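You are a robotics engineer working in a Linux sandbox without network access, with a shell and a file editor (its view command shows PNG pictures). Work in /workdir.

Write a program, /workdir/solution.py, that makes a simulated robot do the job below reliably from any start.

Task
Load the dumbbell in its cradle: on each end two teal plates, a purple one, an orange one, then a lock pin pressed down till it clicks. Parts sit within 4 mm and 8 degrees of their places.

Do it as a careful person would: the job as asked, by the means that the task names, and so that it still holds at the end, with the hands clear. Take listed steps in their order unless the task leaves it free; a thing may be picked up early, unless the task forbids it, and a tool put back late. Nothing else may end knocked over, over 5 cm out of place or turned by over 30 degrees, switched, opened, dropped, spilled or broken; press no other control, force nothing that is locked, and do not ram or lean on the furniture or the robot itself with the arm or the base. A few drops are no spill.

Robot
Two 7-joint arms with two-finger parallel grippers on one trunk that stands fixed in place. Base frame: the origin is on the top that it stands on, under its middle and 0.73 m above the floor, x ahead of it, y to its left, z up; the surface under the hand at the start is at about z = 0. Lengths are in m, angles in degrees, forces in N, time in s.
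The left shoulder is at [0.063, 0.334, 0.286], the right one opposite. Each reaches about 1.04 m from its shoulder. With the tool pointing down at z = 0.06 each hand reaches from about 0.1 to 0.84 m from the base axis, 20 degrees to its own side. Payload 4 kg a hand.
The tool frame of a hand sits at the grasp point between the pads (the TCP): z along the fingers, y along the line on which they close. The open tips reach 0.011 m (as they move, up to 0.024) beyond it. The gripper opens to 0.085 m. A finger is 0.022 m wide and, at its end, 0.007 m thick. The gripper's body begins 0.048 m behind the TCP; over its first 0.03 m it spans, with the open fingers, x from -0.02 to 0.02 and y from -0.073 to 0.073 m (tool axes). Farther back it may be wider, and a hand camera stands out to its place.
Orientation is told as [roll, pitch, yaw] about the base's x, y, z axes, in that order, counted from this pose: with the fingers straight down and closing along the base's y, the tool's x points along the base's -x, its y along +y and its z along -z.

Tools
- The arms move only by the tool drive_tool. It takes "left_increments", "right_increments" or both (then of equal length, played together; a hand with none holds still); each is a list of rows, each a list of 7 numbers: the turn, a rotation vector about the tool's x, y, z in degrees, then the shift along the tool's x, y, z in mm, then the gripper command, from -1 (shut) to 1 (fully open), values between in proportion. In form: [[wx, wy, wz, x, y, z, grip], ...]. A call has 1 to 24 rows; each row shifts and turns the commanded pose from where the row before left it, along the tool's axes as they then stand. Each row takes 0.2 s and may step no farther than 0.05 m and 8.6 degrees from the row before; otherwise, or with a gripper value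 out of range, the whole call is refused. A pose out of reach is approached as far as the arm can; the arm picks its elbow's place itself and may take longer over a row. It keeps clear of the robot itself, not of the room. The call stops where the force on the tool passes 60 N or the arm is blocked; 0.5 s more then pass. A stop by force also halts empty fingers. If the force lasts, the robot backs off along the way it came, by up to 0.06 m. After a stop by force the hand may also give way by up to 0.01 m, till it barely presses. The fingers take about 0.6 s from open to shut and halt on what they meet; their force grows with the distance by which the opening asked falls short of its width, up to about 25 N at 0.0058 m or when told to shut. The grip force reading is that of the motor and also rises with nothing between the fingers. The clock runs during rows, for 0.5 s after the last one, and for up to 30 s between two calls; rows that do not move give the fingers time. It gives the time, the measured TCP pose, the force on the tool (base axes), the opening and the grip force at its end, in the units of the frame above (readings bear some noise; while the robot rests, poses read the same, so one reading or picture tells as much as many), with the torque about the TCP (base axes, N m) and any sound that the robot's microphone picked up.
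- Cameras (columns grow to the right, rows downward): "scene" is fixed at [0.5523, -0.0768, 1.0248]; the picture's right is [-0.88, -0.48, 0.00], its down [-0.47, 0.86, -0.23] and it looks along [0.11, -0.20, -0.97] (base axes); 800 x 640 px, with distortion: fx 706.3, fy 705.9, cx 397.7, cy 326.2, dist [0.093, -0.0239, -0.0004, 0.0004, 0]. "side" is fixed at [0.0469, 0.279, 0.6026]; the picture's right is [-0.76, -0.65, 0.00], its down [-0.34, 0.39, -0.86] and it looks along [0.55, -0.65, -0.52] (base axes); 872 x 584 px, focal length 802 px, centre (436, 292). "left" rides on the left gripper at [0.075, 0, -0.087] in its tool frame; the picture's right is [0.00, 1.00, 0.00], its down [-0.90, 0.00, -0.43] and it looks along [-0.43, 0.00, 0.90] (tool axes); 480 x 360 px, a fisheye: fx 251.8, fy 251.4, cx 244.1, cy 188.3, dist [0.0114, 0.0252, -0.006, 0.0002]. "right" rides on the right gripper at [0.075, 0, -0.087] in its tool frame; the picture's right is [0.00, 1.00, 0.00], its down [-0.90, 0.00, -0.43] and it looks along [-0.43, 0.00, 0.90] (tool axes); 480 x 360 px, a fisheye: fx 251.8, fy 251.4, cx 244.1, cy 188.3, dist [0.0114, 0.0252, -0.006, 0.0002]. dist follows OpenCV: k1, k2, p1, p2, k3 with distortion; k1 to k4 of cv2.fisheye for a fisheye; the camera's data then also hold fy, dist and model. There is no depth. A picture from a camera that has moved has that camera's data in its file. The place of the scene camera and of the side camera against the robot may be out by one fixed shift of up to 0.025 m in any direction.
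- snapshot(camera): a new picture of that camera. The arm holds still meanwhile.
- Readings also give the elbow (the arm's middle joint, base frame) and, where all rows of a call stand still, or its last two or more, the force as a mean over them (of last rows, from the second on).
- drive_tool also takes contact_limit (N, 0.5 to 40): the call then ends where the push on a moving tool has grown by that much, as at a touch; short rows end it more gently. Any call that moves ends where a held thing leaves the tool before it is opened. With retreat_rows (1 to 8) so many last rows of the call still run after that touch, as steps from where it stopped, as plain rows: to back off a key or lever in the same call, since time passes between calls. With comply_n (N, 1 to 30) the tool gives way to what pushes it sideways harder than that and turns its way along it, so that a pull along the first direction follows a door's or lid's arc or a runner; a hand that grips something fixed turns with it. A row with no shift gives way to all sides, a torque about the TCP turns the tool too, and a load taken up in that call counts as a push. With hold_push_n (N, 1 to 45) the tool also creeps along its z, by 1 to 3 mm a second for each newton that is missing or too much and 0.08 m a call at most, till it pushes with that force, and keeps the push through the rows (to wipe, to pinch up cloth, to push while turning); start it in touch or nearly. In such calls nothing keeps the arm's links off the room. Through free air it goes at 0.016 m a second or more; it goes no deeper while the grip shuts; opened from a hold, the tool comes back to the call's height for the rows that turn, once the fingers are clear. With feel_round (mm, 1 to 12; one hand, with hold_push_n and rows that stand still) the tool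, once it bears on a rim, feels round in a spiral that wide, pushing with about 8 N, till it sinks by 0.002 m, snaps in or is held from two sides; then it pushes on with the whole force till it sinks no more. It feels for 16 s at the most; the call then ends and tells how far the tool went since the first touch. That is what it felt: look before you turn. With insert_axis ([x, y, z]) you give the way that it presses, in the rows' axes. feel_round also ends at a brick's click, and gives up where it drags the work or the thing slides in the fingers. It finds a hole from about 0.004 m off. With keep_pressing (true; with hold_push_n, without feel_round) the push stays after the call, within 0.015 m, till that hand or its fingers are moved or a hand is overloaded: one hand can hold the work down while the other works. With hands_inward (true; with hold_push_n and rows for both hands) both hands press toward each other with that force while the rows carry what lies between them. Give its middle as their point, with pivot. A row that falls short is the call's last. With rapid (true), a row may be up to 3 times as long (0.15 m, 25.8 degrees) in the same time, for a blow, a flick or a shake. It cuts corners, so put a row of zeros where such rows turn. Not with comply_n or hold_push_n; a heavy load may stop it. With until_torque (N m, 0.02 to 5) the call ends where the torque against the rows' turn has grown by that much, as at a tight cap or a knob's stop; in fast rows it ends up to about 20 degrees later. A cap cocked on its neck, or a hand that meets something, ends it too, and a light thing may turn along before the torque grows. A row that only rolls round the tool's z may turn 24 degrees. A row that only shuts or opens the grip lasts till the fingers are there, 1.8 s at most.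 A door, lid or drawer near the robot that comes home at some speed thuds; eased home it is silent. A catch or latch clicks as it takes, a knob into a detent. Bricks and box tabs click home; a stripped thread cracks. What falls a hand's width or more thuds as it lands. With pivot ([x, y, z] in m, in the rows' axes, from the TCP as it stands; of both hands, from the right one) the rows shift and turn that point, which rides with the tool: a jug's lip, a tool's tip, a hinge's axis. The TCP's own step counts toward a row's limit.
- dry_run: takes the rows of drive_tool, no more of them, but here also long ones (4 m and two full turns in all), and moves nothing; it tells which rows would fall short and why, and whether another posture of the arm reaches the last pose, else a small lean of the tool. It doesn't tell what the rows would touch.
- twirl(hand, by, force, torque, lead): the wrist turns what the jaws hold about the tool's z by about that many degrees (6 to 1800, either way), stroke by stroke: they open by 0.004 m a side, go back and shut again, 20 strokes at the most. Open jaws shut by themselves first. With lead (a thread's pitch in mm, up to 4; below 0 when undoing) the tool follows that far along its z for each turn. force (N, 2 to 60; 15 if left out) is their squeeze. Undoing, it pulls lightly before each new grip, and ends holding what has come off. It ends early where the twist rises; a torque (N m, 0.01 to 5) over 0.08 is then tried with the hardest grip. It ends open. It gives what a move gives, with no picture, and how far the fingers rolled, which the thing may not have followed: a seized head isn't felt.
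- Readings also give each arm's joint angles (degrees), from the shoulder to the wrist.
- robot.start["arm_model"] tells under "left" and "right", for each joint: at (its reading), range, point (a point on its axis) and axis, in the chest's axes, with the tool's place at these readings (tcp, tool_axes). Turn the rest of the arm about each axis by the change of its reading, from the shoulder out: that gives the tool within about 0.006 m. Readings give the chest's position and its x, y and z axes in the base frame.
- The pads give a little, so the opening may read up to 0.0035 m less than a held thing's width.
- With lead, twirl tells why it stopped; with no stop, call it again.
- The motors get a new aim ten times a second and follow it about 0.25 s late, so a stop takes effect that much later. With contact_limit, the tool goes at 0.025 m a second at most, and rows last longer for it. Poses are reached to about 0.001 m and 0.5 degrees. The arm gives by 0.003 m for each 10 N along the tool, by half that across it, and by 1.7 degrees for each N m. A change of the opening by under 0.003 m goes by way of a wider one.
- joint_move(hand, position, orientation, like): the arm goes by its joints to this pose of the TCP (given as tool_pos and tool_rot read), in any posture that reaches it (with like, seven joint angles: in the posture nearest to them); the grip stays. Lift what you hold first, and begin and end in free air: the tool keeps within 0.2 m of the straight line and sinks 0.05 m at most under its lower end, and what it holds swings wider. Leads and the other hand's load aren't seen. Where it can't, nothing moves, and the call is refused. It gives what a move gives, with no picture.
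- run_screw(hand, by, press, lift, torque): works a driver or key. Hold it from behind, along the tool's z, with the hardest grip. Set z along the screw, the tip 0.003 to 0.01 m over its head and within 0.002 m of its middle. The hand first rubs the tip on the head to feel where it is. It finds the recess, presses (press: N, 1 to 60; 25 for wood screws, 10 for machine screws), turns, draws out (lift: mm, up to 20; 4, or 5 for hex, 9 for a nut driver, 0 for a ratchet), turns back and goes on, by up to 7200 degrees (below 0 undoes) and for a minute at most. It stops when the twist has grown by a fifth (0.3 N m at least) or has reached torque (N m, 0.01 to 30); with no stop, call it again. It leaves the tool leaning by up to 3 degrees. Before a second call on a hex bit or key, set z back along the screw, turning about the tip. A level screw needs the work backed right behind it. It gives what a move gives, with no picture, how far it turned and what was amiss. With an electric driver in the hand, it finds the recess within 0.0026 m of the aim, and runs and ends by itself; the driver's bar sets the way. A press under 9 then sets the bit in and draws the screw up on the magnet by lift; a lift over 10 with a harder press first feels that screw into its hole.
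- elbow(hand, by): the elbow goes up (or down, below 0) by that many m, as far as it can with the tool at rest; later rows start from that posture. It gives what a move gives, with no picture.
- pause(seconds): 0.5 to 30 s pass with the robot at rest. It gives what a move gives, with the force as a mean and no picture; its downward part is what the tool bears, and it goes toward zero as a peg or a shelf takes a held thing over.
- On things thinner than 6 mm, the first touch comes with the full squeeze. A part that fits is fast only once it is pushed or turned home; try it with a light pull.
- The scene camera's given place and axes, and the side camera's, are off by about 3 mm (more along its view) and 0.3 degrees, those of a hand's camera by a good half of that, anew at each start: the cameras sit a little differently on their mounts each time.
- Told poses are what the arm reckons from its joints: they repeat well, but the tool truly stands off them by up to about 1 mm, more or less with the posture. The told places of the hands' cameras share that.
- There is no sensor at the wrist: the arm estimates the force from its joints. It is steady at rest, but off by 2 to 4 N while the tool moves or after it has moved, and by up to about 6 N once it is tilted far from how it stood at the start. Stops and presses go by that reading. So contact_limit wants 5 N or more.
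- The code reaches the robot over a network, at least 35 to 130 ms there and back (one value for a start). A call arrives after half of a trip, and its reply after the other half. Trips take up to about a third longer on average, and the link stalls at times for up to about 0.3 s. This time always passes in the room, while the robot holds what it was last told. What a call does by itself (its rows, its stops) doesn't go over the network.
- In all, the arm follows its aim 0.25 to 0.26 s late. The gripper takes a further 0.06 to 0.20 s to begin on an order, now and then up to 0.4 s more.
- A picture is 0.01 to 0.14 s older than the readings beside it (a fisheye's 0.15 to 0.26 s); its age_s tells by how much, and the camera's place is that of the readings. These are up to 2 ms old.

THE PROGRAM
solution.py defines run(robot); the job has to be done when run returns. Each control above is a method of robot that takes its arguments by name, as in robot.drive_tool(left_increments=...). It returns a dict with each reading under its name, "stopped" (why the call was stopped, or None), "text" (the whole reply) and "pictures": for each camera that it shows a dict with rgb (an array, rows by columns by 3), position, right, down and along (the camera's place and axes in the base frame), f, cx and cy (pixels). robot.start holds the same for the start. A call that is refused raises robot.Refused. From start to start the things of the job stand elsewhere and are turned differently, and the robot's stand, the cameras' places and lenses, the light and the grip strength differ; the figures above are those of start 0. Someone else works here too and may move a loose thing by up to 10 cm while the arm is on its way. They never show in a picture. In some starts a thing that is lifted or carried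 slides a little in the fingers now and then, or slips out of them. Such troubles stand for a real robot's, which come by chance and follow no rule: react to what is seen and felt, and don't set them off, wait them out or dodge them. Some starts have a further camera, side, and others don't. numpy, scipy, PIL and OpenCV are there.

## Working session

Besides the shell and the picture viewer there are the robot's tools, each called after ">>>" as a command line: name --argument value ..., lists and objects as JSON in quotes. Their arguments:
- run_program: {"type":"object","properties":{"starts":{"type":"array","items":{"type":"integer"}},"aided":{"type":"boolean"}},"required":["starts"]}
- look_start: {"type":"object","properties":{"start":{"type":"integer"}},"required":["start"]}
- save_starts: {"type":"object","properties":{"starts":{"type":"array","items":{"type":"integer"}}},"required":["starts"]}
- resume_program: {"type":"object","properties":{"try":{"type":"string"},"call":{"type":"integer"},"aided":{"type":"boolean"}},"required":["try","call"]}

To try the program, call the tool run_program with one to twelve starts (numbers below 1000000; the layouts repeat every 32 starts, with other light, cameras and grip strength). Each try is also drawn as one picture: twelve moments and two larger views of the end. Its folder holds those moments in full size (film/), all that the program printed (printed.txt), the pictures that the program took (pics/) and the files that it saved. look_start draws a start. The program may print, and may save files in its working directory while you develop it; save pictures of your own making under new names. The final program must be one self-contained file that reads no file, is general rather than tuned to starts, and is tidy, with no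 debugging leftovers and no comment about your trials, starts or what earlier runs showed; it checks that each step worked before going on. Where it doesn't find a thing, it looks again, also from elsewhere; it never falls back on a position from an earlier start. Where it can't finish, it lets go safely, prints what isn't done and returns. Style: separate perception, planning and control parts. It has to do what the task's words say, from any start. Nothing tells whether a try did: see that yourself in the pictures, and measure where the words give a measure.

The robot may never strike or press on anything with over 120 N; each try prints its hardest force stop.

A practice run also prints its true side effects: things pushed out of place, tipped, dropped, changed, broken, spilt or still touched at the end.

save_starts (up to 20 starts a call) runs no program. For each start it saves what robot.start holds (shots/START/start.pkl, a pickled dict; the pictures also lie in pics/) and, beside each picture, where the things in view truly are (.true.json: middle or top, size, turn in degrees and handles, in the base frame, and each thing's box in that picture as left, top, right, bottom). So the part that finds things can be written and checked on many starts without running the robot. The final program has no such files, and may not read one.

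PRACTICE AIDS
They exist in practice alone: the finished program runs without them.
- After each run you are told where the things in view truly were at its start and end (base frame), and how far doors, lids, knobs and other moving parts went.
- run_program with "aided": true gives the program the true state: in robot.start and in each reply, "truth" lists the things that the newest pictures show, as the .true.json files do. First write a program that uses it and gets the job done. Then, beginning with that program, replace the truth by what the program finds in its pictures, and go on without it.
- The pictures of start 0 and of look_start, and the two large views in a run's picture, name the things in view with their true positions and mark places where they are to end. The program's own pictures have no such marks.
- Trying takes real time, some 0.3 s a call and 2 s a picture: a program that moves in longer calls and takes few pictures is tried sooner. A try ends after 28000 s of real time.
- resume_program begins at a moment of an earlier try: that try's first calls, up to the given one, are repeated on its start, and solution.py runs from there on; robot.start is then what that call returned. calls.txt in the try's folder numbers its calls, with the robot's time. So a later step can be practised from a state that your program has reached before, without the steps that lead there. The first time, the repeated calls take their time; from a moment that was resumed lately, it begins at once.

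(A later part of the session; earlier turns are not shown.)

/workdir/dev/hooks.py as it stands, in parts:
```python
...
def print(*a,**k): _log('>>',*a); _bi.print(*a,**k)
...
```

```bash
cd /workdir; cat > /tmp/w.py <<'EOF'
import re,glob,numpy as np,collections
D=collections.defaultdict(list)
for d in sorted(glob.glob('/workdir/runs/02[2456]*')):
    if not glob.glob(d+'/log.txt'): continue
    L=open(d+'/log.txt').read().split('\n');kind=None
    for l,n in zip(L,L[1:]):
        if l.startswith('STEP'): kind=l.split()[2] if 'Transfer' in l else None;k=0
        m=re.search(r'drive (\d+) (\{.*?\})? t ([\d.]+) (\[.*?\]) (\[.*?\]) F (\[.*?\]) gap ([\d.]+) ([\d.]+)',l)
        if kind and m and 'shot' in n and float(m.group(8))>10:
            k+=1;D[kind,k].append(eval(m.group(6))[2])
for k in sorted(D):
    if k[1]<3: print(k,len(D[k]),np.mean(D[k]).round(2),np.std(D[k]).round(2))
EOF
python3 /tmp/w.py; grep -h "TRIAL" runs/020_*/log.txt | cut -c1-90 | sort | uniq -c | sort -k3,5 | head -40
```

```text
('bar', 1) 57 -5.13 1.1
('bar', 2) 57 -4.81 1.32
('orange', 1) 102 -1.67 1.5
('orange', 2) 95 -1.31 1.12
('pin', 1) 145 -0.79 1.23
('pin', 2) 144 -0.25 1.27
('purple', 1) 93 -2.99 1.25
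('purple', 2) 93 -2.28 1.03
('teal', 1) 202 -5.25 1.22
('teal', 2) 195 -4.78 1.19
      1 TRIAL dip 3 FAIL z 33 the fingers did not close on the teal plate
      1 TRIAL dip 3 FAIL z 42 the right arm was stopped: stopped in row 3 (right hand): the held t
      1 TRIAL dip 3 FAIL z 43 the right arm was stopped: stopped in row 3 (right hand): the held t
      1 TRIAL dip 3 FAIL z 44 the right arm was stopped: stopped in row 3 (right hand): the held t
      1 TRIAL dip 3 FAIL z 45 the right arm was stopped: stopped in row 3 (right hand): the held t
      1 TRIAL dip 3 FAIL z 46 the right arm was stopped: stopped in row 4 (right hand): the held t
      1 TRIAL dip 3 FAIL z 49 the right arm was stopped: stopped in row 3 (right hand): the held t
      1 TRIAL dip 3 FAIL z 54 the right arm was stopped: stopped in row 4 (right hand): the held t
      1 TRIAL dip 3 FAIL z 58 the right arm was stopped: stopped in row 4 (right hand): the held t
      1 TRIAL dip 3 FAIL z 63 the right arm was stopped: stopped in row 1 (right hand): the held t
      4 TRIAL dip 3 FAIL z 46 the right arm was stopped: stopped in row 3 (right hand): the held t
      5 TRIAL dip 3 FAIL z 36 the fingers did not close on the teal plate
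      1 TRIAL dip 4 FAIL z 162 the right arm fell short by 18 mm and 19 degrees
      1 TRIAL dip 4 FAIL z 46 the right arm was stopped: stopped in row 3 (right hand): the held t
      1 TRIAL dip 4 FAIL z 52 the right arm was stopped: stopped in row 4 (right hand): the held t
      1 TRIAL dip 4 FAIL z 67 the right arm was stopped: stopped in row 6 (right hand): the held t
      1 TRIAL dip 4 FAIL z 74 the teal plate is not where it should be
      1 TRIAL dip 4 FAIL z 75 the teal plate is not where it should be
      2 TRIAL dip 4 FAIL z 47 the right arm was stopped: stopped in row 3 (right hand): the held t
      2 TRIAL dip 4 FAIL z 50 the right arm was stopped: stopped in row 4 (right hand): the held t
      4 TRIAL dip 4 FAIL z 48 the right arm was stopped: stopped in row 3 (right hand): the held t
      5 TRIAL dip 4 ok
      1 TRIAL dip 5 FAIL z 31 the fingers did not close on the teal plate
      1 TRIAL dip 5 FAIL z 46 the right arm was stopped: stopped in row 3 (right hand): the held t
      1 TRIAL dip 5 FAIL z 52 the right arm was stopped: stopped in row 4 (right hand): the held t
      1 TRIAL dip 5 FAIL z 70 the right arm was stopped: stopped in row 23 (right hand): the held 
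      2 TRIAL dip 5 FAIL z 50 the right arm was stopped: stopped in row 4 (right hand): the held t
      4 TRIAL dip 5 FAIL z 49 the right arm was stopped: stopped in row 4 (right hand): the held t
      4 TRIAL dip 5 FAIL z 51 the right arm was stopped: stopped in row 4 (right hand): the held t
      4 TRIAL dip 5 ok
      1 TRIAL dip 6 FAIL z 102 the right arm was stopped: stopped in row 18 (right hand): the held
      1 TRIAL dip 6 FAIL z 34 the fingers met something on their way down
      1 TRIAL dip 6 FAIL z 54 the right arm was stopped: stopped in row 4 (right hand): the held t
      1 TRIAL dip 6 FAIL z 59 the right arm was stopped: stopped in row 5 (right hand): the held t
      1 TRIAL dip 6 FAIL z 61 the right arm was stopped: stopped in row 5 (right hand): the held t
      1 TRIAL dip 6 FAIL z 72 the teal plate is not where it should be
      2 TRIAL dip 6 FAIL z 75 the teal plate is not where it should be
      3 TRIAL dip 6 FAIL z 50 the right arm was stopped: stopped in row 4 (right hand): the held t
      3 TRIAL dip 6 FAIL z 53 the right arm was stopped: stopped in row 4 (right hand): the held t
      7 TRIAL dip 6 ok
```

```bash
cd /workdir && ls && wc -l src/*.py
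```

```text
dev
pics
runs
shots
solution.py
src
start0
v
    13 src/00_head.py
   251 src/10_geometry.py
   156 src/20_shapes.py
   269 src/30_pictures.py
   170 src/40_search.py
   357 src/45_scene.py
    89 src/47_dumbbell.py
    93 src/50_reach.py
   228 src/52_grasps.py
   267 src/54_planner.py
   229 src/56_agenda.py
   118 src/60_arm.py
   219 src/70_skills.py
   118 src/80_job.py
  2577 total
```

```bash
cd /workdir && cat src/70_skills.py
```

```text
# ======================================================================================
# Control, part 2: carrying out the steps, and checking each
# ======================================================================================

STILL_ROWS = 3
TOUCH_FORCE, HAUL_FORCE = 10, 30
SEATING_OVERRUN = 3 * MM
EMPTY_STEP, LOADED_STEP = 45 * MM, 14 * MM
# Where a way in is tried, one try after the other: how far (mm) beside the seat, in two directions.
NUDGES = ((0, 0), (2, 0), (-2, 0), (4, 0), (-4, 0), (0, 1.8), (0, -1.8))


class Worker:
    """Does the agenda's steps with one arm and keeps the scene up to date."""

    def __init__(self, arm, scene, agenda):
        self.arm, self.reach, self.scene, self.agenda = arm, arm.reach, scene, agenda
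        self.taken = None               # the thing in the fingers, its grasp and the frame that it came from

    def perform(self, step):
        {Transfer: self._transfer, Haul: self._haul, Poke: self._poke, Stroke: self._stroke}[type(step)](*step)

    # ---- getting about and looking

    def _follow(self, route, opening):
        if route is None:
            raise Trouble("there is no free way for the hand")
        step = LOADED_STEP if self.taken else EMPTY_STEP
        self.arm.move(route[0], step=min(step, 30 * MM))
        self.arm.raise_elbow()
        self.arm.opening = opening
        self.arm.move(*route[1:-1], step=step)
        self.arm.raise_elbow()
        self.arm.move(route[-1], step=min(step, 30 * MM), rest=STILL_ROWS)

    def travel(self, tool, opening, planner=None):
        if self.taken:
            raise Trouble("the hand is not free")
        self._follow((planner or self.agenda.planner()).route(self.arm.aim, tool, opening), opening)

    def look_from(self, sights, planner=None):
        """Pictures for the sights (target, yaw, slant, distance) that the hand can take safely."""
        planner, views = planner or self.agenda.planner(), []
        for tool in (planner.vantage(*sight) for sight in sights):
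            if tool is not None:
                self.travel(tool, FULL_OPENING, planner)
                views.append(self.arm.look())
        return views

    def examine_bar(self, slant):
        """Looks at the bar from both its sides. Returns whether that showed its roll."""
        bar = self.scene.one("bar")
        views = self.look_from([(bar.position, bearing(bar.axis) + side, slant, 0.22) for side in (90, 270)])
        clear = bool(views) and self.scene.examine_bar(views)
        Dumbbell(self.scene).square_up()
        return clear

    def _check(self, thing, view):
        """Refits a thing that should stand in view, with what it stands on or carries."""
        dumbbell = Dumbbell(self.scene)
        if dumbbell.seated and thing in (dumbbell.bar, *dumbbell.parts()):
            gone = thing in dumbbell.refit([view], [] if thing is dumbbell.bar else [thing])
        else:
            load = self.scene.riders(thing) if thing.kind == "rack" else []
            gone = thing not in (BENCH, dumbbell.cradle) and self.scene.confirm(thing, [view], load=load) is False
        if gone:
            raise Trouble(f"the {name_of(thing)} is not where it should be")

    # ---- gripping

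    def _descend(self, tool):
        if self.arm.feel(self.reach.backed(tool, 0.6 * HOVER), tool, force=TOUCH_FORCE) > 2.5 * MM:
            raise Trouble("the fingers met something on their way down")

    def _take(self, thing, grasp):
        self.travel(self.reach.backed(thing.frame @ grasp.stance, HOVER), grasp.opening)
        self._check(thing, self.arm.look())
        if not self.agenda.planner(-MM).can_grip(thing, grasp):
            raise Trouble(f"the {name_of(thing)} lies too badly for this grip")
        self._descend(thing.frame @ grasp.stance)
        self.arm.set_opening(0)
        if abs(self.arm.gap + MM - grasp.width) > 4 * MM:
            self.arm.set_opening(grasp.opening)
            raise Trouble(f"the fingers did not close on the {name_of(thing)}")

    def _withdraw(self):
        self.arm.move(self.reach.backed(self.arm.aim, RETREAT), step=15 * MM, rest=STILL_ROWS)

    def _let_go(self, opening):
        self.arm.set_opening(opening)
        self.taken = None
        self._withdraw()

    def _check_grip(self, thing, grasp):
        if self.arm.gap < grasp.width / 2:
            raise Trouble(f"the {name_of(thing)} slipped out of the fingers")

    def _refit_held(self, thing, grasp, view):
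        """Finds how the thing now sits in the fingers. Returns False if the view does not show it there."""
        thing.frame = self.arm.tool @ inverse(grasp.hold)
        self._check_grip(thing, grasp)
        return self.scene.confirm_held(thing, self.arm.tool, [view]) is not False

    # ---- the steps

    def _transfer(self, thing, grasp, placement):
        self._take(thing, grasp)
        rack, grip = self.scene.rack_of(thing), self.arm.aim
        self.taken = thing, grasp, grip @ inverse(grasp.hold)
        self.arm.move(self.reach.within(shifted(grip, LIFT * Z)), step=10 * MM, rest=STILL_ROWS)
        view = self.arm.look()
        self._refit_held(thing, grasp, view)
        riders = [rider for rider in self.scene.riders(rack) if rider is not thing] if rack else []
        if rack and self.scene.confirm(rack, [view], load=riders) is False:
            self.arm.feel(grip, force=TOUCH_FORCE)
            self._let_go(grasp.opening)
            raise Trouble(f"the rack came along with the {name_of(thing)}")
        self._deliver(thing, grasp, placement)

    def _deliver(self, thing, grasp, placement):
        """Carries the held thing to its berth and lets it go there."""
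        held = grasp.holding(thing, self.arm.tool)
        self._follow(self.agenda.planner().carry(thing, held, self.arm.aim, placement, low=True), 0)
        berth, seat = placement.berth, placement.seat
        short = self._insert(thing, grasp, berth, seat)
        self._let_go(grasp.width + RELEASE_PLAY)
        thing.frame = berth.resting(seat, short)
        if thing.kind == "bar":
            self.examine_bar(35)
        else:
            self._check(thing, self.arm.look())

    def _insert(self, thing, grasp, berth, seat):
        """Takes the held thing into its seat. Returns how far short of the seat it is."""
        for nudge in NUDGES:
            view = self.arm.look()
            # Glare can hide a pin's small head, so for a pin the fingers' gap has to do.
            if not self._refit_held(thing, grasp, view) and thing.kind != "pin":
                raise Trouble(f"the {name_of(thing)} is not in the fingers as it should be")
            seen = grasp.holding(thing, self.arm.tool)
            self._check(berth.host, view)
            plans = (self.agenda.planner(margin).placement(thing, seen, berth, seat) for margin in MARGINS)
            placement = next(filter(None, plans), None)
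            if placement is None:
                raise Trouble(f"the {name_of(thing)} sits too badly in the fingers")
            aimed = placement.short or -SEATING_OVERRUN
            nudged = berth.nudged(seat, seen.hold, nudge)
            start, goal = (berth.frame(nudged, short) @ seen.hold for short in (berth.lead, aimed))
            self.arm.move(start, step=10 * MM, rest=2)
            self.arm.trim()
            short = aimed + self.arm.feel(goal, force=berth.force, step=berth.pace)
            self._check_grip(thing, grasp)
            if short <= berth.slack + berth.grace:
                return short
            self.arm.move(start, step=10 * MM, rest=STILL_ROWS)
        raise Trouble(f"the {name_of(thing)} would not go into its place")

    def _haul(self, thing, grasp, goal):
        self._take(thing, grasp)
        start = self.arm.tool
        short = self.arm.feel(goal @ grasp.stance, force=HAUL_FORCE if thing.kind == "rack" else TOUCH_FORCE)
        if thing.kind != "rack":
            self._let_go(grasp.opening)
            return self.scene.forget(thing)
        self.agenda.note_haul(thing)
        displace([thing, *self.scene.riders(thing)], shifted(thing.frame, (self.arm.tool - start)[:3, 3] * [1, 1, 0]))
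        self._let_go(grasp.opening)
        self._check(thing, self.arm.look())
        if short > 10 * MM:
            raise Trouble("the rack would not slide")

    def _poke(self, thing, start, end):
        self.travel(self.reach.backed(start, HOVER), 0)
        self._descend(start)
        self.arm.feel(end, force=TOUCH_FORCE, step=3 * MM)
        self.arm.move(between(self.arm.aim, start, 0.1), step=5 * MM)
        self._withdraw()
        self.scene.forget(thing)

    def _stroke(self, thing, home, opening, start, end, overruns, force):
        self.travel(self.reach.backed(start, HOVER), opening)
        self._descend(start)
        way, arrived = unit((end - start)[:3, 3]), False
        for overrun in overruns:
            short = self.arm.feel(shifted(end, overrun * way), force=force, step=3 * MM) - overrun
            arrived = self.arm.heard_click or short < MM
            if arrived or self.arm.reply["stopped"]:
                break
        self.arm.move(shifted(end, -(short + 3 * MM) * way), step=5 * MM)
        self._withdraw()
        if thing.kind == "pin" and not arrived:
            raise Trouble("the pin did not click home")
        thing.frame = home
        if thing.kind == "pin":
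            self.scene.clicked.append(thing)
        else:
            self._check(thing, self.arm.look())

    # ---- after a setback

    def _still_holds(self):
        return self.taken and self.arm.gap > self.taken[1].width / 2

    def put_back(self):
        """Takes what the hand still holds back to a safe place, and gets the hand clear."""
        if not self._still_holds():
            return self._let_go(self.arm.gap + RELEASE_PLAY)
        thing, grasp, origin = self.taken
        thing.frame = self.arm.tool @ inverse(grasp.hold)
        way_back = self.agenda.way_back(thing, grasp.holding(thing, self.arm.tool), origin)
        if way_back is None:
            raise Trouble(f"there is no way back for the {name_of(thing)}")
        return self._deliver(*way_back)

    def put_down(self):
        """Lowers what the hand holds onto whatever lies under it, and lets go."""
        if self._still_holds():
            self.arm.feel(shifted(self.arm.aim, -self.arm.aim[2, 3] * Z), force=TOUCH_FORCE)
        self._let_go(self.arm.gap + RELEASE_PLAY)
```

```bash
cd /workdir && cat src/52_grasps.py src/54_planner.py
```

```text
# ======================================================================================
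# Planning, part 2: how things are gripped and where they go
# ======================================================================================

FINGER_HALF_WIDTH = 11 * MM
RELEASE_PLAY = 7 * MM
BORE_DIPS = (6 * MM, 4.5 * MM)          # deeper in a bore, the slanted edges of a pad wedge the plate off it


@dataclasses.dataclass(eq=False)
class Grasp:
    stance: np.ndarray                  # the tool in the thing's frame as it lies
    hold: np.ndarray                    # the same once the pads have closed
    width: float
    opening: float
    cost: float

    def holding(self, thing, tool):
        """The grasp for the thing as it now sits in the tool."""
        hold = inverse(thing.frame) @ tool
        return dataclasses.replace(self, stance=hold, hold=hold)


def pinches(thing, centre, closing, approach, width, seats, cost=0.0, settled=None):
    """Grasps whose pads close along one direction while the fingers point along another.

    A seat is: how far (mm) the pads' middle stands beside the centre, how far their tips reach
    past it, and a cost. `settled` is the frame into which the closing pads tip the thing.
    """
    settled = thing.frame if settled is None else settled
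    for (side, depth, seat_cost), flip in itertools.product(seats, (1, -1)):
        axes = axes_from(approach, flip * closing)
        tool = pose(centre + axes @ [flip * side * MM, 0, depth * MM - finger_reach(width)], axes)
        stance, hold = inverse(thing.frame) @ tool, inverse(settled) @ tool
        swing = 2 * np.linalg.norm(stance[:3, 3] - hold[:3, 3])
        for play, play_cost in ((15 * MM, 0), (9 * MM, 1)):
            yield Grasp(stance, hold, width, min(width + play + swing, FULL_OPENING), cost + seat_cost + play_cost)


def corner_pinches(thing, centre, closing, lean, width, places, up=Z):
    """Grasps from above, leant about the closing direction, that bring a corner of the pads low.

    A place is: how far (mm) that corner lies under the centre, how far ahead of it, and a cost.
    """
    up = unit(up - (up @ closing) * closing)
    sine, cosine = np.sin(np.radians(lean)), np.cos(np.radians(lean))
    corner = np.sign(lean) * FINGER_HALF_WIDTH / MM
    seats = [(dip * sine - corner - ahead * cosine, dip * cosine + ahead * sine, cost) for dip, ahead, cost in places]
    return pinches(thing, centre, closing, sine * np.cross(closing, up) - cosine * up, width, seats)


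def face_grasps(plate):
    """By the faces, clear of the bore.

    The pads straighten a plate that leans a little, which frees it in its pocket, or tip it to reach it.
    """
    radius, lean = PLATE_RADIUS[plate.kind], 90 - angle_between(plate.axis, Z)
    straightening = lean if abs(lean) < 14 else 0
    seats = [(0, -14.5, 0)] + [(0, overlap - radius / MM, 4) for overlap in (17, 11) if radius / MM - overlap > 17]
    for tip in (0, -5, 5):
        settled = turned(plate.frame, np.cross(Z, plate.axis), straightening + tip, plate.position - radius * Z)
        axis = settled[:3, 0]
        for spin in range(-50, 51, 10):
            yield from pinches(plate, settled[:3, 3], axis, turn(axis, spin) @ -axes_along(axis)[:, 2],
                               PLATE_THICKNESS[plate.kind], seats, abs(tip) / 2, settled)


def rim_grasps(plate):
    """Across the rim."""
    radius, half = PLATE_RADIUS[plate.kind], PLATE_THICKNESS[plate.kind] / MM / 2
    flat = abs(plate.axis[2]) > 0.95
    places = [(half - 2.7, 0, 9), (half - 1.4, 0, 8)] if flat else [(9, 0, 8)]
    for spin, lean in itertools.product(range(0, 360, 15 if flat else 180), (0, 25, 35, 45)):
        closing = turn(plate.axis, spin) @ axes_along(plate.axis)[:, 1]
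        yield from corner_pinches(plate, plate.position, closing, lean, 2 * radius, places)


def bore_grasps(plate):
    """From the rim to the bore, into which one finger dips a corner."""
    radius, half = PLATE_RADIUS[plate.kind], PLATE_THICKNESS[plate.kind] / 2
    for dip, spin, lean in itertools.product(BORE_DIPS, range(0, 360, 15), (-45, 45)):
        inner = np.sqrt(BORE_RADIUS ** 2 - dip ** 2)
        closing = turn(plate.axis, spin) @ axes_along(plate.axis)[:, 1]
        yield from corner_pinches(plate, plate.position + (radius + inner) / 2 * closing, closing, lean,
                                  radius - inner, [((dip - half) / MM, 0, 12)], plate.axis * plate.axis[2])


def plate_grasps(plate):
    if abs(plate.axis[2]) < 0.85:
        yield from face_grasps(plate)
    if abs(plate.axis[2]) > 0.5:
        yield from bore_grasps(plate)
    if 2 * PLATE_RADIUS[plate.kind] < FULL_OPENING:
        yield from rim_grasps(plate)


def bar_grasps(bar):
    """By the handle, from any side of it, or else by one of the square blocks."""
    seats = [(side, depth, cost + abs(side) / 9) for side in (0, -9, 9, -18, 18)
             for depth, cost in ((16, 0), (11, 0.5), (7.5, 1.5), (5, 3))]
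    for spin in range(-65, 66, 5):
        _, across, up = (turn(bar.axis, spin) @ axes_along(bar.axis)).T
        yield from pinches(bar, bar.position, across, -up, 2 * HANDLE_RADIUS, seats)
    for along, quarter in itertools.product((-35, 35, -38, 38), range(4)):
        _, across, up = (turn(bar.axis, 90 * quarter) @ bar.frame[:3, :3]).T
        if up[2] > 0.8:
            yield from pinches(bar, bar.position + along * MM * bar.axis, across, -up, BAR_BLOCK, [(0, 9, 6)])


def upright_pin_grasps(pin):
    """By its head."""
    seats = [(side, depth, cost) for side in (-4.5, 4.5) for depth, cost in ((11, 0), (5.5, 0.5))]
    for yaw, lean in itertools.product(range(0, 180, 15), (0, -7, 7, -15, 15)):
        closing = turn(pin.axis, yaw) @ pin.frame[:3, 1]
        yield from pinches(pin, pin.position, closing, turn(closing, lean) @ pin.axis, 2 * PIN_RADIUS, seats)


def inverted_pin_grasps(pin):
    """By its shaft, aslant, so that it can be laid down."""
    for yaw in range(0, 360, 15):
        closing = turn(pin.axis, yaw) @ pin.frame[:3, 1]
        yield from pinches(pin, pin.position + 24 * MM * pin.axis, closing, turn(closing, 40) @ -pin.axis,
                           2 * SHAFT_RADIUS, [(side, 4, 0) for side in (-6.5, 6.5)])


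def lying_pin_grasps(pin):
    """Lengthwise, or by its head with the corners of the pads."""
    for middle, width, depth, cost in ((PIN_SHAFT / 2, PIN_HEAD + PIN_SHAFT, 6, 2), (0, PIN_HEAD, -4, 5)):
        for spin in (0, -20, 20, -40, 40, -55, 55):
            approach = turn(pin.axis, spin) @ -axes_along(pin.axis)[:, 2]
            yield from pinches(pin, pin.position + middle * pin.axis, pin.axis, approach, width,
                               [(side, depth, cost + abs(side) / 5 + abs(spin) / 10) for side in (0, -5, 5, -8, 8)])
    for roll, lean in itertools.product((0, -15, 15, -30, 30), (-50, -30, -15, 0, 15, 30, 40, 50, 60)):
        closing = turn(pin.axis, roll) @ axes_along(pin.axis)[:, 1]
        places = [(dip, ahead, 6 - dip + abs(ahead) / 3 + abs(roll) / 15) for dip in (6, 3.5) for ahead in (0, -4, 4)]
        yield from corner_pinches(pin, pin.position, closing, lean, 2 * PIN_RADIUS, places)


def pin_grasps(pin):
    if is_upright(pin):
        return upright_pin_grasps(pin)
    return inverted_pin_grasps(pin) if angle_between(pin.axis, Z) < 30 else lying_pin_grasps(pin)


def rack_grasps(rack):
    """By the block at its end."""
    for lean in (0, -15, 15, -30, 30):
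        yield from pinches(rack, apply(rack.frame, RACK_HOLE) - 12 * MM * Z, rack.frame[:3, 1],
                           turn(rack.frame[:3, 1], lean) @ -Z, RACK_BLOCK, [(0, 9, 0), (0, 3, 1)])


def grasps_for(thing):
    return {"bar": bar_grasps, "pin": pin_grasps, "rack": rack_grasps}.get(thing.kind, plate_grasps)(thing)


def rough_grasps_for(thing):
    """A pin's head from any side. That will do to drag the pin, but leaves unknown how it sits."""
    if thing.kind == "pin":
        for yaw, lean in itertools.product(range(0, 360, 15), (0, 20, 35, 50, 60)):
            places = [(dip, ahead, 12 - dip - ahead / 3) for dip in (5, 1) for ahead in (0, -4)]
            yield from corner_pinches(thing, thing.position, heading(yaw), lean, 2 * PIN_RADIUS + 2 * MM, places)


@dataclasses.dataclass(eq=False)
class Berth:
    """Where a thing goes."""

    host: Thing
    seats: list                         # the frames that will do, in the host's frame
    inward: np.ndarray                  # the way in, in the host's frame
    lead: float                         # how far before its seat the thing is lined up
    slack: float                        # how far short of its seat the hand may plan to let go
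    grace: float = MM                   # how much shorter still will do if the way in is blocked
    force: float = 8                    # the push at which it counts as blocked
    pace: float = 3 * MM                # the length of a row on the way in

    def frame(self, seat, short=0.0):
        return self.host.frame @ shifted(seat, -short * self.inward)

    def nudged(self, seat, hold, nudge):
        """The seat moved across the way in (mm): first as a thing can shift between the pads, then crosswise."""
        first = np.cross((seat @ hold)[:3, 1], self.inward)
        first = unit(first) if np.linalg.norm(first) > 0.5 else Z
        return shifted(seat, (nudge[0] * first + nudge[1] * np.cross(first, self.inward)) * MM)

    def resting(self, seat, short):
        """Where a thing comes to rest that is let go short of its seat."""
        if self.host.kind != "bar":
            return self.frame(seat)
        return shifted(self.frame(seat, short), -PLATE_SAG * abs(self.inward[0]) * Z)


def spun(position, directions, step):
    """Frames at a position with x along each direction, at all spins about it."""
    return [pose(position, turn(direction, spin) @ axes_along(direction))
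            for direction in directions for spin in range(0, 360, step)]


def cradle_berth(cradle, rolls=(0,)):
    """The cradle's notches. A bar that is rolled sits higher in them."""
    rise = 7 * MM if any(rolls) else 0
    seats = [pose((SEAT_HEIGHT + rise) * Z, turn(Z, yaw) @ turn(X, roll)) for yaw in (0, 180) for roll in rolls]
    return Berth(cradle, seats, -Z, 28 * MM, 10 * MM - rise / 2)


def sleeve_berth(bar, end, index):
    """A plate's place. Its bore has the play to go on a little askew, which lets the hand reach farther."""
    middle, thickness = plate_place(index), PLATE_THICKNESS[LOADING_ORDER[index]]
    room = BAR_END - middle
    directions = [side * turn(Y, tilt) @ X for tilt in ((0, -3.5) if end > 0 else (0,)) for side in (1, -1)]
    return Berth(bar, spun(end * middle * X, directions, 10), -end * X,
                 room + thickness / 2 + 9 * MM, min(room - thickness / 2 - 3 * MM, 28 * MM), force=15)


def hole_berth(bar, end):
    """Short of the catch: a push on that would rock the bar and shake the plates loose."""
    rise = 10 * MM
    return Berth(bar, spun(pin_mouth(end) + (PIN_HEAD / 2 + rise) * Z, [-Z], 15), -Z,
                 PIN_SHAFT - rise + 8 * MM, 3 * MM, grace=8 * MM, pace=1.2 * MM)


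def block_berth(rack):
    return Berth(rack, spun(RACK_HOLE + PIN_HEAD / 2 * Z, [-Z], 15), -Z,
                 PIN_SHAFT + 8 * MM, 15 * MM, grace=3 * MM, force=6, pace=MM)


def bench_berth(seats):
    return Berth(BENCH, seats, -Z, 25 * MM, 4 * MM)
# ======================================================================================
# Planning, part 3: motions that keep clear of everything
# ======================================================================================

Placement = namedtuple("Placement", "berth seat short")
Transfer = namedtuple("Transfer", "thing grasp placement")
Haul = namedtuple("Haul", "thing grasp goal")
Poke = namedtuple("Poke", "thing start end")
# A push from start to end, which should take the thing to its home. The arm gives, so it is aimed beyond.
Stroke = namedtuple("Stroke", "thing home opening start end overruns force")

HOVER, RETREAT, LIFT, HEADROOM = 70 * MM, 60 * MM, 30 * MM, 12 * MM
TRAVEL_MARGIN = 16 * MM
END_ZONE, END_MARGIN = 60 * MM, 6 * MM      # where a carry begins and ends, the things have just been seen
SLIDE_ROOM = 12 * MM                # under a carried thing, which may slide down in the fingers
STEEPEST_LEAN = 66
STRADDLE_OPENING, POKE_GAP = 28 * MM, 3 * MM
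SHOVE_OVERRUN, SHOVE_FORCE = 2 * MM, 18
PRESS_OVERRUNS, PRESS_FORCE = np.arange(3, 16, 3) * MM, 35


@functools.lru_cache(maxsize=None)
def hand_skin(gap_mm):
    return np.vstack([gripper_shape(gap_mm).skin, WRIST.skin])


def corners_between(start, end):
    """Places for a bend in the way between two places, the shortest ways first."""
    low, high = np.minimum(start, end) - (40 * MM, 0), np.maximum(start, end) + (40 * MM, 0)
    corners = np.array(list(itertools.product(*np.linspace(low, high, 5).T)))
    lengths = np.linalg.norm(corners - start, axis=1) + np.linalg.norm(corners - end, axis=1)
    return list(corners[np.argsort(lengths)])


class Planner:
    """Plans among a set of things. Close work keeps the margin; chance varies the choices."""

    def __init__(self, reach, things, margin, chance=lambda: 0.0):
        self.reach, self.things, self.margin, self.chance = reach, list(things), margin, chance
        self.obstacles = {obstacle: obstacle.bounds for obstacle in (BENCH, *self.things)}
        self.grasps = functools.lru_cache(None)(lambda thing: list(grasps_for(thing)))
        self.rough_grasps = functools.lru_cache(None)(lambda thing: list(rough_grasps_for(thing)))
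        self.can_grip = functools.lru_cache(None)(self._can_grip)

    def supposing(self, gone=(), added=()):
        things = [thing for thing in self.things if thing not in gone]
        return Planner(self.reach, [*things, *added], self.margin, self.chance)

    def _touched(self, points, margin, ignored=()):
        """The obstacles that come nearer to the points than the margin."""
        coordinates = np.ascontiguousarray(points.T)
        for obstacle, (low, high) in self.obstacles.items():
            if obstacle not in ignored:
                near = np.ones(len(points), bool)
                for values, least, most in zip(coordinates, low - margin, high + margin):
                    near &= (values > least) & (values < most)
                if near.any() and obstacle.clearance(points[near], margin + MM) < margin:
                    yield obstacle

    def _sweeps(self, skin, frames, margin, ignored=()):
        """Whether the points keep the margin in all the frames. A few of them are tried first."""
        batches = itertools.chain([np.vstack([apply(frame, skin[::17]) for frame in frames])],
                                  (apply(frame, skin) for frame in frames))
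        return not any(any(self._touched(points, margin, ignored)) for points in batches)

    def _passes(self, opening, *waypoints, ignored=()):
        """Whether the hand can go straight from pose to pose in close work."""
        tools = [waypoints[0], *self.reach.path(waypoints, 10 * MM)]
        clear = self._sweeps(hand_skin(round(opening / MM)), tools, self.margin, ignored)
        return clear and self.reach.allows(waypoints)

    def _crossing(self, ends, corner):
        """Poses from one end to the other: straight, or by way of a corner."""
        if corner is not None:
            straight = self.reach.path(ends, 20 * MM)
            before, after = (np.linalg.norm(corner - tool[:3, 3]) for tool in ends)
            bend = straight[int(before / (before + after) * (len(straight) - 1))]
            ends = [ends[0], pose(corner, bend[:3, :3]), ends[1]]
        return [ends[0], *map(self.reach.within, self.reach.path(ends, 40 * MM))]

    def _is_roomy(self, across, skin, load):
        """Whether the hand, and the load that it may have, keep their margins on the way across."""
        tools = np.array([across[0], *self.reach.path(across, 14 * MM if load else 20 * MM)])
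        distances = np.linalg.norm(tools[:, None, :3, 3] - tools[[0, -1], :3, 3], axis=-1)
        at_ends = distances.min(1) < END_ZONE
        end_margin = np.clip(distances.max() / 2, MM, END_MARGIN if load else TRAVEL_MARGIN)
        return all(self._sweeps(skin, frames, margin)
                   and (load is None or self._sweeps(load.skin, pose(-SLIDE_ROOM * Z) @ frames, margin))
                   for frames, margin in ((tools[~at_ends], TRAVEL_MARGIN), (tools[at_ends], end_margin))
                   if len(frames))

    def route(self, start, end, opening, load=None, corners=()):
        """Waypoints up, across and down, as low as is safe.

        The load is a thing in the tool frame. By one of the corners (x, y), the way may lead round obstacles.
        """
        skin = hand_skin(round(opening / MM))
        skin = skin if load is None else np.vstack([skin, load.skin])
        beside = [list(self._touched(apply(tool, skin), MM)) for tool in (start, end)]
        lowest = (min if corners else max)(start[2, 3], end[2, 3])
        for height in np.arange(lowest, 0.42, 8 * MM if corners else 15 * MM):
            ends = [self.reach.within(shifted(tool, max(height - tool[2, 3], 0) * Z)) for tool in (start, end)]
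            legs = [self.reach.path(leg, 10 * MM) for leg in zip((start, end), ends)]
            for corner in (None, *(np.r_[corner, height] for corner in corners)):
                across = self._crossing(ends, corner)
                if self.reach.allows(across[1:]) and self._is_roomy(across, skin, load):
                    clear = all(self._sweeps(skin, leg, MM, near) for leg, near in zip(legs, beside))
                    return [*across, end] if clear else None
        return None

    def _can_grip(self, thing, grasp):
        tool = thing.frame @ grasp.stance
        return (self._passes(grasp.width, tool, ignored=[thing]) and self._passes(grasp.opening, tool)
                and self._passes(grasp.opening, tool, self.reach.backed(tool, HOVER)))

    def is_grippable(self, thing):
        return any(self.can_grip(thing, grasp) for grasp in self.grasps(thing))

    def _is_vacant(self, thing, berth, seat):
        """Whether the thing itself can slide into the seat."""
        frames = [berth.frame(seat, short) for short in np.arange(3 * MM, berth.lead + 5 * MM, 5 * MM)]
        others = [obstacle for obstacle in self.obstacles if obstacle.kind in ("backdrop", berth.host.kind)]
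        return self._sweeps(thing.shape.skin, frames, 0, [thing, *others])

    def placement(self, thing, grasp, berth, seat):
        """How far the hand can take the thing into the seat and still let go; None if not far enough."""
        def tool(short):
            return berth.frame(seat, short) @ grasp.hold

        opening = min(grasp.width + RELEASE_PLAY, FULL_OPENING)
        if not self._passes(grasp.width, tool(berth.slack), tool(berth.lead), ignored=[thing]):
            return None
        for short in np.arange(0, berth.slack + MM / 2, MM):
            if self._passes(opening, tool(short), ignored=[thing]):
                clear = self._passes(opening, tool(short), self.reach.backed(tool(short), RETREAT), ignored=[thing])
                return Placement(berth, seat, short) if clear else None
        return None

    def transfer(self, thing, berth, held=None):
        """The easiest way to take the thing to the berth, or None. It may be held in some grasp already."""
        if not (self._is_vacant(thing, berth, berth.seats[0]) and (held or self.is_grippable(thing))):
            return None
        grasps = [held] if held else self.grasps(thing)
        stances, holds = np.array([(grasp.stance, grasp.hold) for grasp in grasps]).swapaxes(0, 1)
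        places = berth.host.frame @ np.array(berth.seats) @ holds[:, None]
        lined_up = pose(-berth.lead * berth.host.frame[:3, :3] @ berth.inward) @ places
        costs = self.reach.effort(thing.frame @ stances) + [grasp.cost + self.chance() for grasp in grasps]
        costs = costs[:, None] + np.maximum(self.reach.effort(places), self.reach.effort(lined_up))
        costs[lean_of(places) > STEEPEST_LEAN] = np.inf
        while np.isfinite(costs.min()):
            chosen, seat = np.unravel_index(costs.argmin(), costs.shape)
            grasp = grasps[chosen]
            if not (held or self.can_grip(thing, grasp)):
                costs[chosen] = np.inf
                continue
            placement = self.placement(thing, grasp, berth, berth.seats[seat])
            if placement and self.carry(thing, grasp, thing.frame @ grasp.stance, placement):
                return Transfer(thing, grasp, placement)
            costs[(np.abs(places - places[chosen, seat]) < [0.03, 0.03, 0.03, 3 * MM]).all((2, 3))] = np.inf
        return None

    def carry(self, thing, grasp, start, placement, low=False):
        """The route of a held thing to a little above where it is lined up.

        A low route goes round things rather than over them, so that what slips does not fall far.
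        """
        berth = placement.berth
        end = self.reach.within(shifted(berth.frame(placement.seat, berth.lead) @ grasp.hold, HEADROOM * Z))
        corners = corners_between(start[:2, 3], end[:2, 3]) if low else ()
        return self.supposing([thing]).route(start, end, grasp.width, thing.at(inverse(grasp.hold)), corners)

    def slides(self, things, shift):
        """Whether the things can slide that far together. They may graze what they stand on or lie against."""
        points = np.vstack([thing.skin for thing in things])
        grazed = list(self._touched(points, self.margin + MM, things))
        frames = [pose(share * shift) for share in np.linspace(0, 1, 13)[1:]]
        return (self._sweeps(points, frames, self.margin, [*things, *grazed])
                and self._sweeps(points + 2 * MM * Z, frames, -1.5 * MM, things))

    def haul(self, thing, riders, shift):
        """Slides a gripped thing, with what stands in it."""
        grasps = [grasp for grasp in (*self.grasps(thing), *self.rough_grasps(thing)) if self.can_grip(thing, grasp)]
        for grasp in sorted(grasps, key=lambda grasp: grasp.cost + self.reach.effort(thing.frame @ grasp.stance)):
            start = thing.frame @ grasp.stance
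            end = shifted(start, shift)
            if self._passes(grasp.opening, start, end, self.reach.backed(end, RETREAT), ignored=[thing, *riders]):
                return Haul(thing, grasp, shifted(thing.frame, shift))
        return None

    def poke(self, thing, shift):
        """Pushes a loose part along with the tips of the shut fingers."""
        way, fingers, points = unit(shift), gripper_shape(0).skin, thing.skin
        offsets, lowest = points - thing.position, np.r_[thing.position[:2], points[:, 2].min()]
        behind = -(offsets @ way)[np.abs(offsets @ np.cross(Z, way)) < 12 * MM].min()
        starts = []
        for yaw, lean, height in itertools.product(range(0, 360, 30), range(-60, 61, 15), (5, 9, 13, 30)):
            axes = turn(Z, yaw) @ turn(Y, lean) @ DOWN
            tool = pose(lowest + height * MM * Z - finger_reach(0) * axes[:, 2], axes)
            hand = apply(tool, fingers)
            hand = hand[hand[:, 2] < points[:, 2].max() - 3 * MM]
            if len(hand):
                starts.append(shifted(tool, -(((hand - thing.position) @ way).max() + behind + POKE_GAP) * way))
        strokes = [(start, shifted(start, shift + POKE_GAP * way)) for start in starts if self._passes(0, start)]
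        stroke = self._clearest(strokes, 0, [thing])
        return stroke and Poke(thing, *stroke)

    def _clearest(self, pairs, opening, ignored):
        """The easiest of some straight strokes that the hand can make."""
        for start, end in sorted(pairs, key=lambda pair: self.reach.effort(pair[0]) + self.chance()):
            if (self._passes(opening, start, end, ignored=ignored)
                    and self._passes(opening, start, self.reach.backed(start, HOVER), ignored=ignored)
                    and self._passes(opening, end, self.reach.backed(end, RETREAT), ignored=ignored)):
                return start, end
        return None

    def shove(self, dumbbell, end):
        """Pushes the plates of one end home with the sides of the fingers, astride the sleeve.

        A bar that stands out to this end is pushed on till it is in the middle of the cradle.
        """
        bar, plates = dumbbell.bar, dumbbell.plates(end)
        home, loose = plate_place(len(plates) - 1), dumbbell.looseness(end)
        behind = PLATE_THICKNESS[plates[-1].kind] / 2 + FINGER_HALF_WIDTH
        pairs = []
        for spin, flip in itertools.product(range(-40, 41, 10), (1, -1)):
            axes = turn(X, spin) @ axes_from(-Z, flip * Y)
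            astride = pose(axes @ [0, 0, 7 * MM - finger_reach(STRADDLE_OPENING)], axes)
            start, stop = (bar.frame @ shifted(astride, end * (middle + behind) * X)
                           for middle in (home + max(loose, 0) + 9 * MM, home))
            pairs.append((self.reach.within(start, 4), stop))
        stroke = self._clearest(pairs, STRADDLE_OPENING, plates)
        overrun = SHOVE_OVERRUN + np.clip(end * dumbbell.offset[0], 0, 3 * MM)
        return stroke and Stroke(plates[-1], shifted(plates[-1].frame, -end * loose * bar.axis), STRADDLE_OPENING,
                                 *stroke, [overrun], SHOVE_FORCE)

    def pull_off(self, dumbbell, end):
        """Draws the outermost plate off the sleeve. Left near the sleeve's end, its weight tips the bar."""
        plate = dumbbell.plates(end)[-1]
        outward = unit((plate.position - dumbbell.bar.position) * [1, 1, 0])
        along = np.linalg.norm(plate.position - dumbbell.bar.position)
        return self.haul(plate, [], (BAR_END + 30 * MM - along) * outward)

    def press(self, dumbbell, end):
        """Presses a pin down with the tips of the shut fingers, clear of the plates."""
        bar, pin, rise = dumbbell.bar, dumbbell.pin(end), dumbbell.pin_rise(end)
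        top = pin_mouth(end) + PIN_HEAD * Z + end * 4.5 * MM * X
        pairs = []
        for spin, flip in itertools.product((0, -8, 8, -16, 16), (1, -1)):
            axes = turn(X, spin) @ axes_from(-Z, flip * Y)
            pairs.append([bar.frame @ pose(top + above * Z - finger_reach(0) * axes[:, 2], axes)
                          for above in (max(rise, 5 * MM) + 8 * MM, 0)])
        stroke = self._clearest(pairs, 0.0, [pin])
        return stroke and Stroke(pin, shifted(pin.frame, -rise * Z), 0.0, *stroke, PRESS_OVERRUNS, PRESS_FORCE)

    def vantage(self, target, yaw, slant, distance):
        """A clear pose from which the camera looks at the target, slanted towards its own side."""
        for less, farther in itertools.product((0, 8, 16, 24), (0, 0.04, 0.08)):
            axes = downward(yaw)
            axes = turn(axes[:, 1], angle_between(Z, CAMERA_SIGHT) - slant + less) @ axes
            for lean in range(0, 45, 5):
                outward = turn(np.cross(target - self.reach.shoulder, Z), lean)
                tool = viewpoint(target, outward @ axes, distance + farther)
                if self.reach.allows(tool):
                    if self._sweeps(hand_skin(round(FULL_OPENING / MM)), [tool], TRAVEL_MARGIN):
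                        return tool
                    break
        return None
```

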